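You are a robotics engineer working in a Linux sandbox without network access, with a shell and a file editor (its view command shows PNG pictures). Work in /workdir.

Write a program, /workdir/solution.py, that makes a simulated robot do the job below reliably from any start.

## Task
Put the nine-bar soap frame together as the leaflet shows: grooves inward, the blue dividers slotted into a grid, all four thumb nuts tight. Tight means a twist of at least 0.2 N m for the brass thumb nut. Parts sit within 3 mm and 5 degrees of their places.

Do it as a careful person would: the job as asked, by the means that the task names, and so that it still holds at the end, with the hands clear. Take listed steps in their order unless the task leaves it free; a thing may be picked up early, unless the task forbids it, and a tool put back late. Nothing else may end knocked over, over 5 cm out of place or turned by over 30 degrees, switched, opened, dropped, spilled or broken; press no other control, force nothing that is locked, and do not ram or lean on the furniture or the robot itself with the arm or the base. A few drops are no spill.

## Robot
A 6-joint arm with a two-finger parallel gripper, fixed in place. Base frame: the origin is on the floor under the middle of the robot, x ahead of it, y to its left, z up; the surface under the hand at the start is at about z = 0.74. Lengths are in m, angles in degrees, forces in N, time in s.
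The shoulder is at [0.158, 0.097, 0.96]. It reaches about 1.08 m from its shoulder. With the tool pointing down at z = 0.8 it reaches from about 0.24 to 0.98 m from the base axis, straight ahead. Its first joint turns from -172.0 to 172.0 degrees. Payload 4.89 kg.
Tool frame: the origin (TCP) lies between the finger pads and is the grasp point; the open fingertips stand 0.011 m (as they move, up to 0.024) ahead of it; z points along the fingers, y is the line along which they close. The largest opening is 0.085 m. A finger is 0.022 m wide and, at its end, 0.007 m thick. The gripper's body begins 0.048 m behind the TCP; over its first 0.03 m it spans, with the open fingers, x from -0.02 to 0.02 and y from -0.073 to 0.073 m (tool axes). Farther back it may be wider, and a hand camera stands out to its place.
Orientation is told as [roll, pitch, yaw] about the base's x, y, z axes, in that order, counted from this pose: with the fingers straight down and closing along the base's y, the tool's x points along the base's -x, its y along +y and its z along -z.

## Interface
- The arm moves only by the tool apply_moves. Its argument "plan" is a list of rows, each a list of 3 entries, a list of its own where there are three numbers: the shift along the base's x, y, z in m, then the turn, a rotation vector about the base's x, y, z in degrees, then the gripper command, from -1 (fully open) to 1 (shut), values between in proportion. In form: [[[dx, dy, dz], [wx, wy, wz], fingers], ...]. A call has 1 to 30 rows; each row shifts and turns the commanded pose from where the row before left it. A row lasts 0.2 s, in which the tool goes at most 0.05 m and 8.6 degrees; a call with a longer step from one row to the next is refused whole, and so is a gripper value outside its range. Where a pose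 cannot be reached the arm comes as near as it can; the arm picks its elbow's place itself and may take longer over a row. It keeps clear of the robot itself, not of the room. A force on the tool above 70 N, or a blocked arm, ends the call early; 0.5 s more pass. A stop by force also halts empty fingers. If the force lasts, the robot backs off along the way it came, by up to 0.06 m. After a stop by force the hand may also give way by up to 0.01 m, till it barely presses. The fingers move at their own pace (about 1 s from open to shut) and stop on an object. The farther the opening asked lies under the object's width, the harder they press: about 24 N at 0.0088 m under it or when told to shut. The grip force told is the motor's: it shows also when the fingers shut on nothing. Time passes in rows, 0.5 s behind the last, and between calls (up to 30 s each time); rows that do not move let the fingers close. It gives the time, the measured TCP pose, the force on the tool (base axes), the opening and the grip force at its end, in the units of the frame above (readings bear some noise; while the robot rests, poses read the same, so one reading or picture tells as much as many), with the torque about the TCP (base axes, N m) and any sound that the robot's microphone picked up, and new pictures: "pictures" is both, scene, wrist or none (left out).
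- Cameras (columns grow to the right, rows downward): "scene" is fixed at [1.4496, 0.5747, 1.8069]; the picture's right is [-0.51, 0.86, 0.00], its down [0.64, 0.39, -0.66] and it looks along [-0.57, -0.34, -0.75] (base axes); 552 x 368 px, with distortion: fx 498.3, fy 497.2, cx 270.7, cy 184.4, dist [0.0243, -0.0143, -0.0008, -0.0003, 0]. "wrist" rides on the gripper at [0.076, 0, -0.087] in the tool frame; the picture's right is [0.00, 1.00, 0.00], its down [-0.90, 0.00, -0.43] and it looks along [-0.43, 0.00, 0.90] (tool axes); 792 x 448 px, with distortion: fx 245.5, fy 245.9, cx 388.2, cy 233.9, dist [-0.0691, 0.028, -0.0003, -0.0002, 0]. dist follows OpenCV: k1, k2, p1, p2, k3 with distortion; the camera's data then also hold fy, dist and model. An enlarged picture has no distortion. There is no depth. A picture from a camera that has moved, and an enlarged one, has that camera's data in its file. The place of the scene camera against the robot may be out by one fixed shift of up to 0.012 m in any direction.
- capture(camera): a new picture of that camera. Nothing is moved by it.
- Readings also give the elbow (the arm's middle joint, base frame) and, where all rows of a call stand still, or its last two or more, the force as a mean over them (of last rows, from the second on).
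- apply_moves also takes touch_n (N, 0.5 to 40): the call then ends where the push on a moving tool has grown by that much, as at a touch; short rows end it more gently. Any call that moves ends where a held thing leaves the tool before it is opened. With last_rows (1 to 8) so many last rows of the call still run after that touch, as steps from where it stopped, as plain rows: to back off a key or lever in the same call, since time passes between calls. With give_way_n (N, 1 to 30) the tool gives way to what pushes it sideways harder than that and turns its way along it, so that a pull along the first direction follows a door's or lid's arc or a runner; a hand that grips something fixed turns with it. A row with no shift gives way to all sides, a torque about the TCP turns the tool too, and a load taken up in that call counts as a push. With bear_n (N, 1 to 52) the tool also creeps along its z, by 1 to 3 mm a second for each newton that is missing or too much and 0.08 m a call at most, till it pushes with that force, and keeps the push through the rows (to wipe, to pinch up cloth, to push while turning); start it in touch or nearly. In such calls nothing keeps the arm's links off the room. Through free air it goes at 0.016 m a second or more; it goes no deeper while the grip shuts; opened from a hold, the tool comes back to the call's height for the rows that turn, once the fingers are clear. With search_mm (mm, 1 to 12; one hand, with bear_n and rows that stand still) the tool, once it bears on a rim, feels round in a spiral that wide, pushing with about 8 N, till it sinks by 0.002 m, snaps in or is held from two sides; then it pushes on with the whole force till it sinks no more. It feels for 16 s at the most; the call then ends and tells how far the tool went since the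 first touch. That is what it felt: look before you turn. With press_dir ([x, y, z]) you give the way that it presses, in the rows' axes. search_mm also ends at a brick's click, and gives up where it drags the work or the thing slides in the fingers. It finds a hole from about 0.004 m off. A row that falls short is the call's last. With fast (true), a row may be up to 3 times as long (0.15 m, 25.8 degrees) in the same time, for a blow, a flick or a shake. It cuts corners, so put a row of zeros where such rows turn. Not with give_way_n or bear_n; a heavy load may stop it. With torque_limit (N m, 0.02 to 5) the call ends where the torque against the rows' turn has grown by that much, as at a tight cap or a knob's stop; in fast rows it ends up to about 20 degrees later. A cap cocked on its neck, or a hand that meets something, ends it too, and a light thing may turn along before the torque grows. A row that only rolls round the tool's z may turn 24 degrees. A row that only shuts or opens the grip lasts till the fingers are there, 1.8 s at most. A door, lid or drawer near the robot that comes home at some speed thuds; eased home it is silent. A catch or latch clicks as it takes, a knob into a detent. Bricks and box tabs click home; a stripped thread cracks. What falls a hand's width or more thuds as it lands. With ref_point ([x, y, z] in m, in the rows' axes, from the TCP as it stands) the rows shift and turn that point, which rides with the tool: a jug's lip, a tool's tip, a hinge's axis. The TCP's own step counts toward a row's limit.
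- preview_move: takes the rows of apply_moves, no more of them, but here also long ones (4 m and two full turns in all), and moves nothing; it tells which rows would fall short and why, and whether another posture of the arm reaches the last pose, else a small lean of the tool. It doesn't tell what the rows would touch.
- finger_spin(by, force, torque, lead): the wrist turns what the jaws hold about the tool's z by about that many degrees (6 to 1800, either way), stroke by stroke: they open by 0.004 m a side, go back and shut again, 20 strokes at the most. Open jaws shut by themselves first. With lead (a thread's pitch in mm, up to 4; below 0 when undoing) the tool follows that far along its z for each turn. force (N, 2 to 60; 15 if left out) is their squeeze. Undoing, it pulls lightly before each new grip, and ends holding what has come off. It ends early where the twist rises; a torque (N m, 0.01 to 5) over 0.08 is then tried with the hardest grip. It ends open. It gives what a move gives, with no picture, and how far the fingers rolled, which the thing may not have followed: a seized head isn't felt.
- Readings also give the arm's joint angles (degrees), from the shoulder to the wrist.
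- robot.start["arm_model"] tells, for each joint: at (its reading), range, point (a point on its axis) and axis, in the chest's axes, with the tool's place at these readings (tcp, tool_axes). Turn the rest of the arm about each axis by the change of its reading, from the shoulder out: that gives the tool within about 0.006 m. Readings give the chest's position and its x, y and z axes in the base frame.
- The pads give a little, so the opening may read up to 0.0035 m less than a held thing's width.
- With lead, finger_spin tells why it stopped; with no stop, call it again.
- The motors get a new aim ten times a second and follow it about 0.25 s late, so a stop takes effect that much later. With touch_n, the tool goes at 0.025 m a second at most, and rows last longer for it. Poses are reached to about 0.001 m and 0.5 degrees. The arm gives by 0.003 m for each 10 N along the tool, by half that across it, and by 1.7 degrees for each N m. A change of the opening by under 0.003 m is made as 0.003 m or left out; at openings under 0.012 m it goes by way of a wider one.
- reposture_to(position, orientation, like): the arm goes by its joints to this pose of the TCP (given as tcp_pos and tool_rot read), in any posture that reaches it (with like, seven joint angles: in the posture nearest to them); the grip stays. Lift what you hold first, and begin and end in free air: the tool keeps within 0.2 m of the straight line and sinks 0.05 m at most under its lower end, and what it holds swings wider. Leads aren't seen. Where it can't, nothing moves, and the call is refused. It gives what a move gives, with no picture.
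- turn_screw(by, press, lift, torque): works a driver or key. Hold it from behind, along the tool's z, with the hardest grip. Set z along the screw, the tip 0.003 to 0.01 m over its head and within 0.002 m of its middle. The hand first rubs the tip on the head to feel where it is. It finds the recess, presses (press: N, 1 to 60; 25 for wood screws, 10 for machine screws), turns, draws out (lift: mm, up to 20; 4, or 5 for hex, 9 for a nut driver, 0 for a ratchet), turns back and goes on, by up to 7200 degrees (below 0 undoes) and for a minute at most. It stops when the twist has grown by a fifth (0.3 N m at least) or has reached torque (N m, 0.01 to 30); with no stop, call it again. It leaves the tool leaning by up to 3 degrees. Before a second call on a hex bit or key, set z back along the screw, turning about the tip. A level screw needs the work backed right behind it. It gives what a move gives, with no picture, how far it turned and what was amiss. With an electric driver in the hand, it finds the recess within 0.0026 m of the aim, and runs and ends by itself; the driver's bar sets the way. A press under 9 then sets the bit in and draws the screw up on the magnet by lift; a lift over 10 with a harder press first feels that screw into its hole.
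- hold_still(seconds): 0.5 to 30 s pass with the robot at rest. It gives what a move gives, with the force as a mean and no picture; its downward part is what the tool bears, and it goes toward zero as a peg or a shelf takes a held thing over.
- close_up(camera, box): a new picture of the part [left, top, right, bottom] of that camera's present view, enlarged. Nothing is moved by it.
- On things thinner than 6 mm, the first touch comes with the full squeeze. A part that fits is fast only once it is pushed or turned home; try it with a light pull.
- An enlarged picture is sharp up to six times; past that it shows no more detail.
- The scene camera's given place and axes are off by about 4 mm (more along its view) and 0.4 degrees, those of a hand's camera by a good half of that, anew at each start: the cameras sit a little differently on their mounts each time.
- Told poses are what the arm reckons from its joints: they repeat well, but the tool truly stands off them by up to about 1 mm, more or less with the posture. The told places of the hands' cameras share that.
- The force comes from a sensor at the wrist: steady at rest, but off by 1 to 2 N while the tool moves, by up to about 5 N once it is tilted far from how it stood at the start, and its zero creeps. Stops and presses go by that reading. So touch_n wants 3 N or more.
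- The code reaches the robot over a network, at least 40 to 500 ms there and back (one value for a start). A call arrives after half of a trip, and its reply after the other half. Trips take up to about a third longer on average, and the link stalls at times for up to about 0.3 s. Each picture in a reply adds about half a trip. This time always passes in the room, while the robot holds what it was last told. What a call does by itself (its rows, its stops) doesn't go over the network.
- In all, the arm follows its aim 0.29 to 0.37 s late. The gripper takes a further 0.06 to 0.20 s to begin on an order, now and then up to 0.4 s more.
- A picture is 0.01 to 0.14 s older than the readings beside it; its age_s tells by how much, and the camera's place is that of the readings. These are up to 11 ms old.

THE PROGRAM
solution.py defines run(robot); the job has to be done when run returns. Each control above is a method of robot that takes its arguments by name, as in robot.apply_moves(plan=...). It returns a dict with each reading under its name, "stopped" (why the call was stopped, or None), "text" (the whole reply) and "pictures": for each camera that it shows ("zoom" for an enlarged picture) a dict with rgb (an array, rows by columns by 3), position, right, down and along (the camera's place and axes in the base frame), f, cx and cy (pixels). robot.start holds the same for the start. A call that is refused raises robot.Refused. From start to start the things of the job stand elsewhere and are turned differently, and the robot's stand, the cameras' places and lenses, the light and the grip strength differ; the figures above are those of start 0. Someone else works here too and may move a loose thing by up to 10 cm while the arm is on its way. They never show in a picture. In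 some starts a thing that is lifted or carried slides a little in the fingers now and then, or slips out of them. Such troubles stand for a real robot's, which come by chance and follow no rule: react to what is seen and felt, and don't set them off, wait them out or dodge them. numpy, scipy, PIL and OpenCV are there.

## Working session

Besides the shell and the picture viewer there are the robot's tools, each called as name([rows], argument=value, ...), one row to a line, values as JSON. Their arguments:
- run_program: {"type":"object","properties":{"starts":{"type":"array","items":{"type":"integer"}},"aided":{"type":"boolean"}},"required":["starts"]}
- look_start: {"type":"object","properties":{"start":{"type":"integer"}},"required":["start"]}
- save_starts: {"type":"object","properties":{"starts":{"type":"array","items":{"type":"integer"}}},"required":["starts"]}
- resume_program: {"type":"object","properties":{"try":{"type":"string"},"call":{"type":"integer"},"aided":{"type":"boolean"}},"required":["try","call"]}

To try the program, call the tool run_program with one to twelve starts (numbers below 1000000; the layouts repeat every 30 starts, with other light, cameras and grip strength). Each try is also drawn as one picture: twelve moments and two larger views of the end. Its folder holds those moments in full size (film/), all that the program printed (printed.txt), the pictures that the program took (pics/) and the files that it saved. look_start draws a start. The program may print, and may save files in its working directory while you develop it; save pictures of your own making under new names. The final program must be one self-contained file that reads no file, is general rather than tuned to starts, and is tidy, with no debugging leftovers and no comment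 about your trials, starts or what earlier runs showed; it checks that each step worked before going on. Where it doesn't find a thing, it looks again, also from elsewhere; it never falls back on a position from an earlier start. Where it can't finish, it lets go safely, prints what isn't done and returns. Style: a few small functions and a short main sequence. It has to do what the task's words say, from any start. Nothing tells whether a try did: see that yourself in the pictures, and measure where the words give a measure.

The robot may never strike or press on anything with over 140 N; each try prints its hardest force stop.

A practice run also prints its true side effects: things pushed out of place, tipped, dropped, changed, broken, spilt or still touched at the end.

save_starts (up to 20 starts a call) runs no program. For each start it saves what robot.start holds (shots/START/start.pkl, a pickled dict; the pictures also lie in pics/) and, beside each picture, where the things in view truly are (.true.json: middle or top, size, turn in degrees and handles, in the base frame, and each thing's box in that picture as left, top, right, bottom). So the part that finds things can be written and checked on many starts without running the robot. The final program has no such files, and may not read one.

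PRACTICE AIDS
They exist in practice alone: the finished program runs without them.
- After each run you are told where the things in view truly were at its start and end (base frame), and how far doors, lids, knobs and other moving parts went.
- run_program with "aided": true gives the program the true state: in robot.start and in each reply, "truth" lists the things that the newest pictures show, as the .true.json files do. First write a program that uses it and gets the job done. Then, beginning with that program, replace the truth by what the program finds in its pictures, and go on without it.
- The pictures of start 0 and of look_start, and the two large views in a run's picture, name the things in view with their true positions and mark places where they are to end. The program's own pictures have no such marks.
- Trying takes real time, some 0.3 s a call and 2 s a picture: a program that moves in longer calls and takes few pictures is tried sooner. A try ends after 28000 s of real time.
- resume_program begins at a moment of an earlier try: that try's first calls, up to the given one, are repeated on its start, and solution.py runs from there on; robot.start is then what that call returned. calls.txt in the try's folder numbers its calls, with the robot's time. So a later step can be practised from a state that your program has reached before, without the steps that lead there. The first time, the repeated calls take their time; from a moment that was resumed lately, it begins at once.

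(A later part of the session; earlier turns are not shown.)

```bash
cd /workdir; ls; cd dev; ls; wc -l p[0-9]*.py; cat p8_job.py
```

```text
carries.py
dev
lay.py
lg.sh
mont.py
nutturn.py
pic_at.py
pics
runs
shots
slides.py
solution.py
start0
summ.py
summ.txt
truthlib.py
base0.npy
build.py
drops.py
fake.py
fake2.py
fake3.py
found024.pkl
lib.py
mount0.npy
p1_geom.py
p2_shapes.py
p3_vision.py
p3b_fallen.py
p4_arm.py
p5_cam.py
p6_plan.py
p7_bench.py
p8_job.py
pic.py
t1.py
t10.py
t11.py
t12.py
t13.py
t2.py
t3.py
t4.py
t5.py
t6.py
t7.py
t8.py
t9.py
x_drop.py
x_log.py
x_q.py
x_survey.py
  125 p1_geom.py
  159 p2_shapes.py
  227 p3_vision.py
  146 p3b_fallen.py
  166 p4_arm.py
   43 p5_cam.py
  175 p6_plan.py
  287 p7_bench.py
  462 p8_job.py
 1790 total
# ---------------------------------------------------------------- taking a part

def descend(arm, distance, step, touch, sway=0.0):
    """Lowers the tool till it has gone this far or touches, circling by sway. Returns how far it went."""
    start = arm.tool[2, 3]
    first = arm.tool  #DBG
    drops = np.linspace(0, max(distance, 0), int(max(distance, 0) / step) + 2)[1:]
    poses = [moved(arm.aim, (sway * np.cos(k), sway * np.sin(k), -drop)) for k, drop in enumerate(drops)]
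    arm.follow(poses + 2 * [moved(arm.aim, -drops[-1] * UP)], touch_n=touch)
    note('  descend %.1f of %.1f' % ((start - arm.tool[2, 3]) / MM, distance / MM), arm.reply['stopped'] and arm.reply['stopped'][:18], arm.reply['ft_force'], arm.reply['wrist_torque'], change_of(inverse(first) @ arm.tool))  #DBG
    return start - arm.tool[2, 3]


def holds(arm, part):
    return -4 * MM < arm.width - part.width < 2.5 * MM and arm.width > 1 * MM


def check_hold(bench):
    if not holds(bench.arm, bench.held):
        raise Trouble(f"the {bench.held.shape.name} is no longer in the hand")


def measure_grip(bench):
    """Fits the held part to the hand's picture. Returns how far it had turned in the fingers, in degrees.

    One picture tells a part's slant only if it is a long wall, and how far it has slid out of the fingers
    unless it is a short divider, whose end lies straight under the camera.
    """
    check_hold(bench)
    arm, part = bench.arm, bench.held
    before, top = part.grip, carry(part.grip, Part(part.shape, np.eye(4)).corners(0, (0, -15)))
    view = bench.eye.look(carry(arm.tool, np.maximum(top, (-0.02, -1, -1))))
    tool, best = bench.eye.tool_in(view), MATCH
    slants, slant_spread = ((0, -4, 4, -8, 8), 3) if part.shape is LONG_WALL else ((0,), 0.05)
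    sinks, sink_spread = ((0,), 0.05) if part.shape is SHORT_DIVIDER else ((0, 6, 14, 22), 5)
    for sink, slant in product(sinks, slants):
        trial = Part(part.shape, tool @ pose((0, 0, sink * MM), (0, slant, 0)) @ before)
        match = fit([view], [trial], (0.3, 1, sink_spread, 0.3, slant_spread, 0.5), 4 * MM, about=tool).mean()
        if match > best:
            best, part.grip = match, inverse(tool) @ trial.pose
        if best > 0.85:
            break
    note('grip', round(best, 2), change_of(inverse(before) @ part.grip), 'now', place_of(part.grip) / MM, 'width %.1f' % (arm.width / MM))  #DBG
    return tilt_of(inverse(before) @ part.grip)


def bother(arm, tool):
    """How far the hand has to turn and to go to this pose, with its last joint kept away from its stops."""
    now, then = arm.posture(arm.aim), arm.posture(tool)
    way = np.linalg.norm(place_of(tool) - place_of(arm.aim))
    return abs(then.roll - now.roll) + 3 * max(abs(then.roll) - 110, 0) + 200 * way if then.is_possible() else np.inf


def ways_to_seat(bench, shape, grip):
    """The free seats at which the arm can hold a part so gripped, each with the grip as it applies."""
    turns = (0,) if shape in WALLS else (0, 180) if shape in DIVIDERS else range(0, 360, 15)
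    ways = []
    for seat, turn in product(bench.free_seats(shape), turns if lean_of(grip) < 36 else ()):
        turned = grip @ level(0, 0, 0, turn)
        tools = [moved(bench.base.pose @ seat, rise * MM * UP) @ inverse(turned) for rise in (0, shape.entry + 20)]
        ways.append((max(bother(bench.arm, tool) for tool in tools), seat, turned))
    return [way[1:] for way in sorted(ways, key=lambda way: way[0]) if way[0] < np.inf]


def plan(bench, part):
    """The price and the best grasp for a loose part. One that the arm can't bring to a seat is second choice."""
    detour = 150 if part.shape in DIVIDERS else 12
    return best_grasp(bench.arm, part, bench.obstacles(but=part),
                      lambda grip: 0 if ways_to_seat(bench, part.shape, grip) else detour)


def look_again(bench, part, grasp):
    """Follows a loose part in a new picture, and the grasp with it."""
    before = Part(part.shape, part.pose)
    view = bench.look(part.corners(15, (0,) if is_level(part.pose) else (0, -part.shape.size[2])))
    match = best_way_round([view], part, bench.boxes(but=part)) if part.shows_a_face() else 1
    turn = wrapped(turn_of(part.pose @ inverse(before.pose))[2], 180)
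    note('approach', part.shape.name, (grasp.along, grasp.tip, grasp.rake), 'room %.0f cost %.0f' % (grasp.room, grasp.cost), round(match, 2), show(part.pose), (part.middle() - before.middle()) / MM, round(turn, 2), 'w %.0f' % (grasp.width() / MM))  #DBG
    if match < MATCH:
        raise Trouble(f"the {part.shape.name} is no longer where it was seen")
    grasp.box = Box(level(*part.middle(), turn) @ pose(-before.middle()) @ grasp.box.pose, grasp.box.half)


def close_on(arm, part, grasp):
    """Shuts the fingers. A part that has to roll into line with them is given room for that by a slow rise."""
    part.home, part.square = part.pose, is_level(part.pose)
    part.width, part.grip = grasp.width(), grasp.grip(part, arm.tool)
    arm.set_opening(0)
    note('  closed', arm.width, arm.reply['gripper_force'], arm.reply['ft_force'], arm.reply['wrist_torque'])  #DBG
    for _ in range(abs(grasp.tip) // 5):
        if arm.width > part.width + 0.5 * MM:
            arm.move(moved(arm.aim, 6 * MM * UP), step=2 * MM)
            note('  rose', arm.width, arm.reply['gripper_force'], arm.reply['ft_force'], arm.reply['stopped'])  #DBG
    if not holds(arm, part):
        raise Trouble(f"the fingers did not get hold of the {part.shape.name}")


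def take(bench, part, grasp):
    """Brings the open hand round a loose part, shuts it there and lifts."""
    arm = bench.arm
    tool, arm.opening = grasp.hand()
    bench.travel(backed(tool, LIFT))
    bench.loose.remove(part)
    look_again(bench, part, grasp)
    tool, opening = grasp.hand()
    arm.settle(backed(tool, 0.045), (0.6, 0.3, 1.0, 0.3, 0.3, 0.2))
    try:
        arm.move(backed(arm.aim, -0.045), step=4 * MM, touch_n=6)
        if np.linalg.norm(place_of(arm.tool) - place_of(tool)) > 4 * MM:
            raise Trouble(f"the fingers met something on their way to the {part.shape.name}")
        look_again(bench, part, grasp)
        tool = arm.aim
        close_on(arm, part, grasp)
    except Trouble:
        arm.move(tool, step=4 * MM, touch_n=6) if arm.opening == 0 else None
        arm.set_opening(opening)
        arm.move(backed(arm.aim, LIFT), step=0.01)
        raise
    bench.held = part
    arm.rise_to(arm.aim[2, 3] + LIFT, step=0.01)
    note('  lifted', arm.width, arm.reply['stopped'], arm.reply['ft_force'], arm.reply['wrist_torque'])  #DBG
    measure_grip(bench) if lean_of(part.grip) < 36 else check_hold(bench)


def pick(bench, shape):
    """Takes the loose part of this shape that is easiest to get at; first of all one that lies on the frame."""
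    above_base = block(bench.base.pose, (-145, 145), (-100, 100), (0, 100))
    plans = [(above_base.distance(part.box().surface(0.01)).min() > 0, *plan(bench, part), part)
             for part in bench.waiting(shape)]
    if not (plans := [plan for plan in plans if plan[2]]):
        raise Trouble(f"no {shape.name} is to be seen within reach")
    _, _, grasp, part = min(plans, key=lambda plan: plan[:2])
    take(bench, part, grasp)


def let_go(bench):
    arm = bench.arm
    arm.set_opening(bench.held.width + 11 * MM)
    arm.move(backed(arm.aim, 0.04), step=0.01)
    bench.held = None


def spots_for(bench, shape):
    """Level places on which a part may be set down, to be taken anew."""
    if shape is NUT:
        return [level(x, y, TABLE_Z, yaw) for x, y, _ in bench.places for yaw in range(0, 360, 30)]
    if shape in WALLS:
        return [bench.base.pose @ level(0, 0, 0, yaw) for yaw in (15, -15, 165, -165)]
    if shape is LONG_DIVIDER:
        ledges = LONG_WALL.seats
    else:
        ledges = [seat @ pose((0, y, 0)) for seat in bench.free_seats(shape) for y in (0.015, -0.01, -0.035)]
    return [bench.base.pose @ ledge @ level(0, 0, 0, yaw) for ledge in ledges for yaw in (0, 180)]


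def best_place(bench):
    """Where the held part is best set down, so that the next grasp gets it nearer to its seat."""
    arm, part, obstacles = bench.arm, bench.held, bench.obstacles()
    places = [(price, spot @ stance) for price, stance in stances(part.shape) for spot in spots_for(bench, part.shape)
              if price or part.shape not in DIVIDERS]
    places.append((300, part.home))
    choices = []
    for price, place in places + [(price + 40, moved(place, 3 * MM * UP)) for price, place in places]:
        tool, placed = place @ inverse(part.grip), Part(part.shape, place)
        is_free = all(other.box().distance(placed.box().surface(0.01)).min() > 8 * MM for other in bench.loose)
        if lean_of(tool) < MOST_LEAN_AT_REST and is_free:
            price += tightness(arm, tool, part.width + 11 * MM, placed, obstacles)
            choices.append((price + abs(abs(arm.posture(tool).roll) - 90) / 50 + (part.shape is NUT) * bother(arm, tool) / 20, placed))
    choices = sorted((choice for choice in choices if choice[0] < np.inf), key=lambda choice: choice[0])[:10]
    if not choices:
        raise Trouble(f"there is no room to set the {part.shape.name} down")
    if choices[0][0] >= 100:
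        choices = [(price + min(plan(bench, placed)[0], 500), placed) for price, placed in choices]
    price, placed = min(choices, key=lambda choice: choice[0])
    note('set down', part.shape.name, round(price), placed.middle() / MM, turn_of(placed.pose), [round(c[0]) for c in choices])  #DBG
    return placed.pose


def set_down(bench):
    """Sets the held part down.

    If it touches early, it has slid along the fingers by so much. A nut that is not stood upright may roll or topple.
    """
    arm, part = bench.arm, bench.held
    place = best_place(bench)
    tool = place @ inverse(part.grip)
    bench.travel(moved(tool, 0.02 * UP))
    descend(arm, 0.03, 1 * MM, 4)
    check_hold(bench)
    early = np.clip(arm.tool[2, 3] + 1 * MM - tool[2, 3], 0, 0.01)
    part.pose = moved(place, early * tool[:3, 2] / -tool[2, 2] * (1, 1, 0))
    note('  early %.1f' % ((arm.tool[2, 3] - tool[2, 3]) / MM))  #DBG
    come_to_rest(part)
    let_go(bench)
    if part.shape is NUT and not is_level(place):
        bench.find_lost(part.middle())
    else:
        bench.loose.append(part)


# ---------------------------------------------------------------- fitting a part

def level_in_hand(bench):
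    """Presses the held divider on top of a wall, which sets it square in the fingers."""
    arm, part = bench.arm, bench.held
    height = part.shape.size[2] * MM
    spots = [wall.pose @ level(0, -2 * MM, height, yaw) for wall in bench.fitted for yaw in (0, 180)
             if wall.shape in WALLS and wall.shape.size[0] > part.shape.size[0]]
    spot = min(spots, key=lambda spot: bother(arm, moved(spot, 0.07 * UP) @ inverse(part.grip)))
    bench.travel(moved(spot, 0.07 * UP) @ inverse(part.grip))
    descend(arm, 0.085, 1.5 * MM, 7)
    check_hold(bench)
    part.square, part.grip = True, inverse(arm.tool) @ spot
    note('levelled', place_of(part.grip) / MM)  #DBG
    measure_grip(bench)


def hover(bench, seat, height):
    """Holds the part exactly this high over its seat."""
    arm, part = bench.arm, bench.held

    def tool_at(rise):
        return moved(bench.seat_pose(part.shape, seat), rise * UP) @ inverse(part.grip)

    bench.travel(arm.within_reach(tool_at(height + 0.045)))
    if bench.refit_frame([bench.look(bench.frame_points())]).max() < MATCH:
        raise Trouble("the frame is no longer where it was seen")
    arm.move(tool_at(height + 0.012), step=0.01)
    measure_grip(bench)
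    arm.settle(tool_at(height))


def lower_wall(bench, seat, sway):
    """Lowers the held wall into its seat, unless it catches. Tells whether it went in."""
    arm, shape = bench.arm, bench.held.shape
    depth = (shape.entry + 5) * MM
    hover(bench, seat, depth)
    gone = descend(arm, 12 * MM, 0.5 * MM if sway else 1 * MM, 8 if sway else 4, sway)
    if gone < 10 * MM or measure_grip(bench) > 0.6:
        return False
    gone += descend(arm, depth - gone - 5 * MM, 2.5 * MM, 8)
    gone += descend(arm, depth - gone + 2 * MM, 1 * MM, 5)
    if gone < depth - 2 * MM and (shape is LONG_WALL or gone > depth - 9 * MM):
        gone += arm.press(10, give_way_n=2)
    return gone > depth - 9 * MM


def lower_divider(bench, seat, sway):
    """Lowers the held divider into its seat. One that catches stops farther short than one that has slid unseen."""
    arm, shape = bench.arm, bench.held.shape
    depth = (shape.entry + 15) * MM
    hover(bench, seat, depth)
    gone = descend(arm, depth - 40 * MM, 0.7 * MM if sway else 1.5 * MM, 8, sway)
    gone += descend(arm, depth - gone - 10 * MM, 2 * MM, 8)
    gone += descend(arm, depth - gone + 4 * MM, 1 * MM, 6)
    return gone > depth - (30 if shape is SHORT_DIVIDER else 14) * MM


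def carry_round(bench, seat):
    """Carries the held nut to its corner round the outside of the frame: it could not be got out of a cell."""
    (x, y, _), (end, side, _) = carry(inverse(bench.base.pose), place_of(bench.arm.aim)), place_of(seat)
    lane, end = np.copysign(0.16, y), np.copysign(0.2, end)
    for corner in [(x, lane), (end, lane), (end, side)] if lane * side < 0 or abs(y) < 0.1 else []:
        bench.travel(bench.arm.within_reach(bench.base.pose @ level(*corner, 0.1) @ inverse(bench.held.grip)))


def lower_nut(bench, seat, sway):
    """Lowers the held nut over its stud, onto the start of the thread. Tells whether it got there."""
    depth = (NUT.entry + 5 - THREAD) * MM
    carry_round(bench, seat)
    hover(bench, seat, depth + THREAD * MM)
    gone = descend(bench.arm, depth + 2 * MM, 0.5 * MM if sway else 1 * MM, 5, sway)
    if gone < depth - 2.5 * MM:
        gone += bench.arm.press(8, search_mm=4)
    return depth - 2.5 * MM < gone < depth + 4 * MM


def draw_within_reach(bench):
    """Slides the frame nearer, by the end wall in the hand, if the arm could not stand over all the studs."""
    arm = bench.arm
    over_studs = [hand_down(carry(bench.base.pose @ seat, 0.045 * UP), 0) for seat in NUT.seats]
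    shortfall = 10 * MM - min(arm.posture(tool).slack for tool in over_studs)
    if shortfall > 0:
        along, start = bench.base.pose[:3, 0], place_of(arm.tool)
        way = np.sign(along @ (arm.shoulder - start)) * (1.1 * shortfall + 3 * MM)
        arm.move(moved(arm.aim, way * along), step=2 * MM)
        note('dragged', shortfall, place_of(arm.tool) - start, arm.reply['ft_force'], arm.reply['stopped'])  #DBG
        motion = pose((place_of(arm.tool) - start) * (1, 1, 0))
        bench.shift_frame(motion)
        bench.held.pose = motion @ bench.held.pose


def screw_down(bench, nut):
    """Runs a nut that stands on its stud down the thread till it is tight. A weak grip then turns on till it slips."""
    arm, top = bench.arm, place_of(nut.pose)
    yaw = arm.posture(hand_down(top, 0)).swing + 75
    arm.opening = 0.04
    bench.travel(hand_down(top + 0.045 * UP, yaw))
    seen = Part(NUT, moved(nut.pose, THREAD * MM / 2 * UP))
    match = fit([bench.look(seen.corners(15))], [seen], (0.5, 0.5, 4, 1, 1, 0.01), 5 * MM).mean()
    note('on stud', round(match, 2), change_of(inverse(nut.pose) @ seen.pose))  #DBG
    if match < MATCH:
        bench.fitted.remove(nut)
        raise Trouble("a thumb nut is not on its stud")
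    twist = float(np.clip(GRIP_LEVER * arm.strength, TIGHT_ENOUGH, TIGHT))
    for height in (18, 15, 14, 14, 14):
        arm.settle(hand_down(top + height * MM * UP, yaw), (0.4, 0.4, 1.0, 0.3, 0.3, 5))
        nut.tight = arm.spin(1800, twist) >= TIGHT_ENOUGH
        if nut.tight or arm.width < 0.03:
            break
    if nut.tight and twist < TIGHT:
        arm.spin(150, TIGHT)
    arm.set_opening(0.04)
    arm.move(moved(arm.aim, 0.04 * UP), step=0.01)
    if not nut.tight:
        raise Trouble("a thumb nut does not get tight")


def is_plain(part):
    """Tells whether a held wall or nut was taken from where it stood level, and a wall square and near its middle."""
    x, _, z = place_of(part.grip) / MM
    return part.square and (part.shape is NUT or abs(x) < 20 and -16 < z < 4 and lean_of(part.grip) < 4)


def get_ready(bench, shape):
    """Gets a part into the hand so that it can be fitted, and returns its seat.

    One that is awkwardly held is set down and taken anew.
    """
    for _ in range(7):
        if not bench.held:
            pick(bench, shape)
        part = bench.held
        if shape in DIVIDERS and lean_of(part.grip) < 36 and not part.square:
            level_in_hand(bench)
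        if (shape in DIVIDERS or is_plain(part)) and (ways := ways_to_seat(bench, shape, part.grip)):
            seat, part.grip = ways[0]
            return seat
        set_down(bench)
    raise Trouble(f"no good grip on the {shape.name}")


def install(bench, shape):
    """Takes a part and fits it. Where it catches, it is squared in the hand and felt in, circling ever wider."""
    arm = bench.arm
    lower = lower_wall if shape in WALLS else lower_divider if shape in DIVIDERS else lower_nut
    for sway in (0, 1.0, 1.5, 2.0):
        seat = get_ready(bench, shape)
        went_in = lower(bench, seat, sway * MM)
        check_hold(bench)
        if went_in:
            break
        arm.rise_to(LOW_LOOK_Z + 0.03, step=0.005)
        level_in_hand(bench) if shape in DIVIDERS else set_down(bench)
    else:
        raise Trouble(f"the {shape.name} does not go into its place")
    part = bench.held
    part.seat, part.pose = seat, bench.seat_pose(shape, seat)
    if shape is NUT:
        part.pose = moved(part.pose, (place_of(arm.tool @ part.grip) - place_of(part.pose)) * (1, 1, 0))
    if shape is END_WALL:
        draw_within_reach(bench)
    let_go(bench)
    bench.fitted.append(part)
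    if shape is NUT:
        screw_down(bench, part)


# ---------------------------------------------------------------- checking the work

def sits_home(bench, part, views):
    """Tells whether the views show a fitted part down in its seat."""
    seen = Part(part.shape, part.pose)
    match = fit(views, [seen], ANY_WAY, 4 * MM, bench.boxes(but=part))
    ends = carry(inverse(bench.base.pose @ part.seat) @ seen.pose, Part(part.shape, np.eye(4)).corners(0))
    note('check', part.shape.name, match, change_of(inverse(bench.base.pose @ part.seat) @ seen.pose), ends[:, 2] / MM)  #DBG
    return match.min() > MATCH and ends[:, 2].max() < 2 * MM


def press_home(bench, part):
    """Presses on both ends of a fitted wall or divider. Tells whether they are felt at the height of the seat."""
    arm, heights = bench.arm, []
    arm.opening = 0
    for side in (-1, 1):
        spot = carry(bench.base.pose @ part.seat, (side * 0.36 * part.shape.size[0] * MM, 0, 0))
        swing = arm.posture(hand_down(spot, 0)).swing
        tool = hand_down(spot + fingertip(0) * MM * UP, swing + wrapped(yaw_of(part.pose) + 90 - swing, 180))
        bench.travel(moved(tool, 0.075 * UP))
        descend(arm, 0.085, 2 * MM, 15)
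        heights.append(arm.tool[2, 3] - tool[2, 3])
    note('pressed', part.shape.name, np.array(heights) / MM)  #DBG
    return np.abs(heights).max() < 2.5 * MM


def inspect(bench):
    """Looks at the frame from both sides, and sets right what does not sit home."""
    bench.arm.opening = 0
    views = bench.looks_from([(0.05, 0.03, 90), (-0.05, -0.03, -90)], 0.96, bench.frame_points())
    bench.find_frame(views)
    for part in list(bench.fitted):
        if part.shape is NUT and not (sits_home(bench, part, views) and part.tight):
            screw_down(bench, part)
        elif part.shape is not NUT and not (sits_home(bench, part, views) or press_home(bench, part)):
            bench.fitted.remove(part)
            bench.loose.append(Part(part.shape, part.pose))
            fit(views, bench.loose[-1:], ANY_WAY, 4 * MM)
            raise Trouble(f"a {part.shape.name} does not sit in its place")


def start_afresh(bench):
    """After a trouble: looks anew at the frame and the loose parts, and for lost ones first where the hand was."""
    scene = place_of(bench.arm.tool)
    if bench.held and not holds(bench.arm, bench.held):
        bench.held = None
    if not bench.held:
        bench.arm.opening = 0
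    views = bench.overview()
    bench.find_frame(views)
    bench.forget_moved(views)
    bench.find_lost(scene)


def complete(bench, shape):
    """One step of the leaflet: fits all parts of this shape and checks them. Gives up on a trouble that persists."""
    troubles = Counter()
    while max(troubles.values(), default=0) < 5:
        try:
            if troubles:
                start_afresh(bench)
            for kind in KIT[:KIT.index(shape) + 1]:
                while bench.free_seats(kind):
                    install(bench, kind)
            return inspect(bench)
        except Trouble as trouble:
            print("Trouble:", trouble)
            note('TROUBLE', trouble)  #DBG
            troubles[str(trouble), len(bench.fitted)] += 1
    raise Trouble(f"the {shape.name}s are not all in place")


def withdraw(bench):
    """Puts down what the hand still holds, and takes the hand up and out of the way."""
    if bench.held and holds(bench.arm, bench.held):
        try:
            set_down(bench)
        except Trouble as trouble:
            print("Trouble:", trouble)
    bench.arm.rise_to(1.0)


def run(robot):
    bench = Bench(robot)
    steps = list(KIT)
    try:
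        bench.survey()
        while steps:
            complete(bench, steps[0])
            del steps[0]
        print("The frame is together, and all four thumb nuts are tight.")
    except (Trouble, robot.Refused) as trouble:
        print(f"Stopped: {trouble}. Not done: the", ", ".join(f"{shape.name}s" for shape in steps))
    withdraw(bench)
```

```bash
cd /workdir/dev; cat p7_bench.py
```

```text
# ---------------------------------------------------------------- what lies on the table

ON_TABLE = (5, 5, 0.01, 0.01, 0.01, 3)
ANY_WAY = (2, 2, 3, 1, 2, 1)
MATCH = 0.4


class Trouble(Exception):
    """A step did not work."""


def best_way_round(views, part, others=(), reach=4 * MM):
    """Fits a part that may have slid on the table; a standing wall is tried with its grooves to either side."""
    ways = [part.flipped((0, 0, yaw)) for yaw in ((0, 180) if part.shape in WALLS and is_level(part.pose) else (0,))]
    spread = (*ON_TABLE[:5], 0.01 if part.shape is NUT else ON_TABLE[5])
    matches = [fit(views, [way], spread, reach, others, pose(part.middle())) for way in ways]
    best = np.argmax([match.mean() for match in matches])
    part.pose = ways[best].pose
    return matches[best].min()


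def mottle(view, base):
    """How uneven the picture is where the base's plain dark top would be."""
    shades = from_above(view, carry(base.pose, grid_about((0, 0), 0.08, 0.01, 0))).mean(axis=-1)
    return shades.std() / shades.mean()


def soap_points(views, centre, others):
    """Points on top of the pink soap bars that lie about the kit."""
    top = grid_about(centre, 0.6, 4 * MM, TABLE_Z + SOAP_HEIGHT * MM)
    pink, other = False, False
    for view, points in product(views, (top, top - (SOAP_HEIGHT - 5) * MM * UP)):
        colours, shown = from_above(view, points), view.shows(points, others)
        is_pink = colours @ np.float32(PINK) > 0.07 * colours.sum(axis=-1) + 5
        pink, other = pink | (shown & is_pink & (points is top)), other | (shown & ~is_pink)
    return top[pink & ~other]


def find_leaflet(views, base):
    """The leaflet's face, which leans back from its foot beside the base, in a list; or an empty list."""
    found = []
    for side in (0, 180):
        spot = base.pose @ level(0, 0, 0, side) @ pose((0, 0.28, 0))
        found += search(views, LEAFLET_FOOT, place_of(spot), 0.15, 3 * MM, others=[base.box()],
                        yaws=yaw_of(spot) + np.arange(-16, 17), most=1)
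    found.sort(key=lambda hit: -hit[0])
    note('leaflet', [(round(float(f[0]), 2), show(f[1].pose @ pose((0, .0965, 0)))) for f in found])  #DBG
    face = pose(turn=(LEAFLET_SLOPE, 0, 0)) @ pose((0, LEAFLET.size[1] * MM / 2, 0))
    return [Part(LEAFLET, foot.pose @ face) for _, foot in found[:1]]


class Bench:
    """The base, the parts fitted to it, the parts that wait, and what else stands in the way."""

    def __init__(self, robot):
        self.arm = Arm(robot)
        self.eye = Eye(self.arm)
        self.base, self.fitted, self.loose, self.held = None, [], [], None
        self.leaflet, self.holder, self.soap, self.places = [], [], np.zeros((0, 3)), []

    @property
    def frame(self):
        return [self.base, *self.fitted]

    def free_seats(self, shape):
        return [seat for seat in shape.seats if not any(part.seat is seat for part in self.fitted)]

    def waiting(self, shape):
        return [part for part in self.loose if part.shape is shape]

    def missing(self, shape):
        in_hand = self.held is not None and self.held.shape is shape
        return len(self.free_seats(shape)) - len(self.waiting(shape)) - in_hand

    def boxes(self, but=None):
        return [part.box() for part in self.frame + self.loose if part is not but]

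    def obstacles(self, but=None):
        studs = [(x * MM, y * MM, z * MM) for x, y in STUDS for z in range(2, STUD_HEIGHT + 1, 3)]
        boxes = [part.box() for part in self.fitted + self.loose + self.leaflet + self.holder if part is not but]
        boxes.append(Part(BASE, moved(self.base.pose, -7 * MM * UP)).box())
        points = np.vstack([self.soap, carry(self.base.pose, studs), *(box.surface() for box in boxes)])
        return Obstacles(cKDTree(points), self.base.box())

    def is_clear(self, tool):
        """Tells whether the hand and what it holds stay above the kit and away from the things that stand taller."""
        points = carry(tool, hand_points(self.arm.opening))
        if self.held:
            points = np.vstack([points, Part(self.held.shape, tool @ self.held.grip).box().surface(0.02)])
        links = self.arm.posture(tool).links
        return points[:, 2].min() > CLEAR_Z and all(
            box.distance(points).min() > 12 * MM and box.distance(links).min() > LINK_RADIUS
            for box in (part.box() for part in self.leaflet + self.loose))

    def travel(self, goal):
        """Goes up as far as is needed to clear everything, across, and down to the goal."""
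        arm = self.arm
        for height in np.arange(min(arm.aim[2, 3], goal[2, 3]), 1.2, 0.01):
            corners = [arm.within_reach(moved(tool, (height - tool[2, 3]) * UP)) if tool[2, 3] < height else tool
                       for tool in (arm.aim, goal)]
            if all(self.is_clear(tool) for tool in [corners[0], *arm.path(*corners)]):
                break
        if height > max(0.93, arm.aim[2, 3], goal[2, 3]): note('  high', height)  #DBG
        stopped = arm.move(*corners, goal, step=0.02 if self.held else 0.04)
        if stopped == FELL_SHORT:
            stopped = arm.move(corners[1], goal, step=0.02)
        if stopped:
            raise Trouble(f"the arm was stopped on its way: {stopped}")

    def look(self, points=None):
        """A picture from the hand, in which what it holds counts as blocking the view."""
        view = self.eye.look(points)
        if self.held:
            view.blockers.append(Part(self.held.shape, self.arm.tool @ self.held.grip).box())
        return view

    def looks_from(self, stations, z, points=None, centre=None):
        """Pictures from over these stations (x, y and the hand's yaw, along the base's axes) round it or a centre."""
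        centre = place_of(self.base.pose) if centre is None else centre
        swing = self.arm.posture(hand_down(centre, 0)).swing
        base = level(*centre, swing + wrapped(yaw_of(self.base.pose) - swing, 180))
        if self.arm.posture(self.arm.aim).roll > 0:
            stations = stations[::-1]
        views = []
        for x, y, yaw in stations:
            self.travel(self.arm.within_reach(hand_down((*carry(base, (x, y, 0))[:2], z), yaw_of(base) + yaw)))
            views.append(self.look(points))
        return views

    def overview(self, centre=None, points=None):
        return self.looks_from([(0, 0, 90), (0, 0, 0), (0, 0, -90)], OVER_LEAFLET_Z, points, centre)

    def frame_points(self):
        return self.base.corners(5, (0, STUD_HEIGHT))

    def find_base(self):
        """Finds the base in the scene's picture, and then from above. Returns the views from above, or None."""
        scene = View(self.arm.robot.capture(camera="scene")["pictures"]["scene"])
        hits = search([scene], BASE, self.arm.shoulder + (0.25, 0, 0), 0.9, 6 * MM)
        guesses = [part for _, part in sorted(hits, key=lambda hit: mottle(scene, hit[1]) - hit[0])]
        for self.base in ([self.base] if self.base else []) + guesses:
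            views = self.overview()
            for _, self.base in search(views[-1:], BASE, place_of(self.base.pose), 0.13, 3 * MM, most=1):
                if fit(views[-1:], [self.base], (5, 5, 5, 0.01, 0.01, 3), 5 * MM).min() > MATCH:
                    self.base.pose[2, 3] = TABLE_Z + BASE.rest * MM
                    return views
        return None

    def calibrate(self, high):
        """Fits the mount of the hand's camera to these views of the base and to closer ones."""
        low = self.looks_from([(0.04, 0, 90), (-0.02, 0, 0), (-0.04, 0, -90)], LOW_LOOK_Z, self.frame_points())
        for reach in (8 * MM, 2 * MM):
            fit(high + low, [self.base], ON_TABLE, reach, calibrate=True)
        match = min(match_of([view], [self.base]).mean() for view in high + low)
        note('calibrated', round(match, 2), show(self.base.pose), change_of(low[0].mount))  #DBG
        self.eye.mount = low[0].mount if match > 0.3 else np.eye(4)
        return match > 0.3

    def survey(self):
        """Finds the base, calibrates the hand's camera on it, and finds all the rest."""
        for _ in range(3):
            self.arm.rise_to(OVER_LEAFLET_Z)
            if (views := self.find_base()) and self.calibrate(views):
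                break
        else:
            raise Trouble("the frame's base was not found")
        self.leaflet = find_leaflet(views, self.base)
        self.take_stock(views, self.find_loose, (*WALLS, LONG_DIVIDER, NUT))
        self.find_holder()
        self.soap = soap_points(views, place_of(self.base.pose), self.boxes())
        self.places = [place_of(part.pose) for part in self.loose if part.shape not in DIVIDERS]

    def find_holder(self):
        """Finds the short dividers from right above the long ones, which hide them from afar, and so their holder."""
        for first in self.waiting(LONG_DIVIDER)[:1]:
            self.find_loose(self.overview(first.middle(), first.corners(125)), SHORT_DIVIDER)
            x, y, _ = np.mean([part.middle() for part in self.loose if part.shape in DIVIDERS], axis=0)
            self.holder = [Part(HOLDER, level(x, y, TABLE_Z + HOLDER.rest * MM, yaw_of(first.pose)))]

    def take_stock(self, views, find, shapes=KIT):
        """Looks for the parts that are missing: in these views, and then from all round the base."""
        for station in [None, (0.25, 0, 0), (-0.25, 0, 0), (0, 0.2, 0), (0, -0.2, 0)]:
            views = self.overview(carry(self.base.pose, station)) if station else views
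            for shape in shapes:
                find(views, shape)
            if not any(self.missing(shape) for shape in shapes):
                break

    def find_lost(self, place):
        """Looks for the parts that are missing, however they lie, and first round this place."""
        if any(self.missing(shape) for shape in KIT):
            self.take_stock(self.overview(place), self.find_strays)

    def forget_moved(self, views):
        """Follows the loose parts in the views, and forgets those that are no longer there."""
        for part in list(self.loose):
            others = self.boxes(but=part) + [leaflet.box() for leaflet in self.leaflet]
            showing = [view for view in views if view.shows(place_of(part.pose)[None], others)[0]]
            if len(showing) > 1 and part.shows_a_face() and best_way_round(showing, part, others) < MATCH:
                note('moved', part.shape.name, show(part.pose))  #DBG
                self.loose.remove(part)

    def find_strays(self, views, shape):
        """Adds the unknown parts of this shape, however they lie; each is borne out by closer pictures."""
        while self.missing(shape) > 0:
            known = self.fitted + self.loose + self.leaflet
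            part = stray_part(views, shape, place_of(self.eye.tool_in(views[1])), 0.4, known)
            if part:
                close = self.overview(part.middle(), part.corners(25, (15, -15 - shape.size[2])))
                part = stray_part(close, shape, part.middle(), 0.05, known)
            if not part:
                break
            come_to_rest(part)
            self.adopt(part)

    def adopt(self, part):
        """Counts a part that has fallen into its seat as fitted, and any other as loose."""
        for seat in self.free_seats(part.shape):
            place = self.base.pose @ seat
            x, y, z, *turn = change_of(inverse(place) @ part.pose)
            askew = np.hypot(*turn[:2]) > 8 or (part.shape is not NUT and abs(turn[2]) > 5)
            if part.shape in DIVIDERS:
                askew = tilt_of(part.pose) > 8 or abs(wrapped(yaw_of(part.pose) - yaw_of(place), 180)) > 5
            if np.hypot(x, y) < 4 and z < 10 and not askew:
                part.seat, part.pose = seat, place
        (self.loose if part.seat is None else self.fitted).append(part)
        note('found', part.shape.name, part.middle() / MM, turn_of(part.pose), 'SEATED' * (part.seat is not None))  #DBG

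    def find_loose(self, views, shape):
        """Adds the standing parts of this shape that aren't known yet. The dividers stand close together."""
        if self.missing(shape) <= 0:
            return
        centre, screen, found = place_of(self.eye.tool_in(views[0])), [part.box() for part in self.leaflet], []
        for score, part in search(views, shape, centre, 0.48, 2 * MM, others=screen, most=14):
            if all(other.box().distance(part.box().surface(0.01)).min() > 2 * MM for other in self.fitted + self.loose):
                found.append((score + best_way_round(views, part, self.boxes()), part))
        found.sort(key=lambda hit: -hit[0])
        note('search', shape.name, [(round(float(score), 2), show(part.pose)) for score, part in found[:self.missing(shape) + 1]])  #DBG
        for score, part in found:
            gaps = [np.linalg.norm(part.middle() - other.middle()) for other in self.waiting(LONG_DIVIDER)]
            is_apart = shape in DIVIDERS and min(gaps, default=0) > 0.12
            if self.missing(shape) > 0 and score > (1.0 if shape is LONG_WALL else 1.33) and not is_apart:
                self.loose.append(part)

    def refit_frame(self, views):
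        """Follows the frame as a whole and then each part in its play. Returns how well the whole matches."""
        before = self.base.pose  #DBG
        match = fit(views, self.frame, (3, 3, 0.5, 0.02, 0.02, 1), 3 * MM, [part.box() for part in self.loose])
        note('frame', match, change_of(inverse(before) @ self.base.pose))  #DBG
        for part in self.fitted if match.max() > MATCH else ():
            before = part.pose  #DBG
            fit(views, [part], (0.5, 0.5, 0.05, 0.01, 0.01, 0.2), 1.5 * MM, self.boxes(but=part))
            note('   ', part.shape.name, change_of(inverse(before) @ part.pose)[[0, 1, 5]], change_of(inverse(self.base.pose @ part.seat) @ part.pose)[[0, 1, 2, 5]])  #DBG
        return match

    def shift_frame(self, motion):
        for part in self.frame:
            part.pose = motion @ part.pose

    def find_frame(self, views):
        """Follows the frame to where it now stands, even if it has been moved."""
        mark = (self.fitted or [self.base])[0]
        last = mark.pose
        if self.refit_frame(views).min() > MATCH:
            return
        for _, guess in search(views, mark.shape, place_of(last), 0.15, 3 * MM, z=last[2, 3],
                               yaws=yaw_of(last) + np.arange(-45, 46)):
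            self.shift_frame(guess.pose @ inverse(mark.pose))
            if self.refit_frame(views).min() > MATCH:
                return
        self.shift_frame(last @ inverse(mark.pose))
        raise Trouble("the frame is not to be seen")

    def seat_pose(self, shape, seat):
        """Where a part belongs: its ends follow the grooves of the walls as these really stand."""
        place = self.base.pose @ seat
        guides = [part for part in self.fitted if part.shape is (END_WALL if shape is LONG_DIVIDER else LONG_WALL)]
        if shape in (LONG_WALL, NUT):
            return place
        ends = []
        for end in carry(place, [(side * shape.size[0] * MM / 2, 0, 0) for side in (-1, 1)]):
            guide = min(guides, key=lambda part: part.box().distance(end))
            ends.append(carry(guide.pose @ inverse(self.base.pose @ guide.seat), end))
        x, y, _ = ends[1] - ends[0]
        return level(*np.mean(ends, axis=0)[:2], place[2, 3], np.degrees(np.arctan2(y, x)))
```

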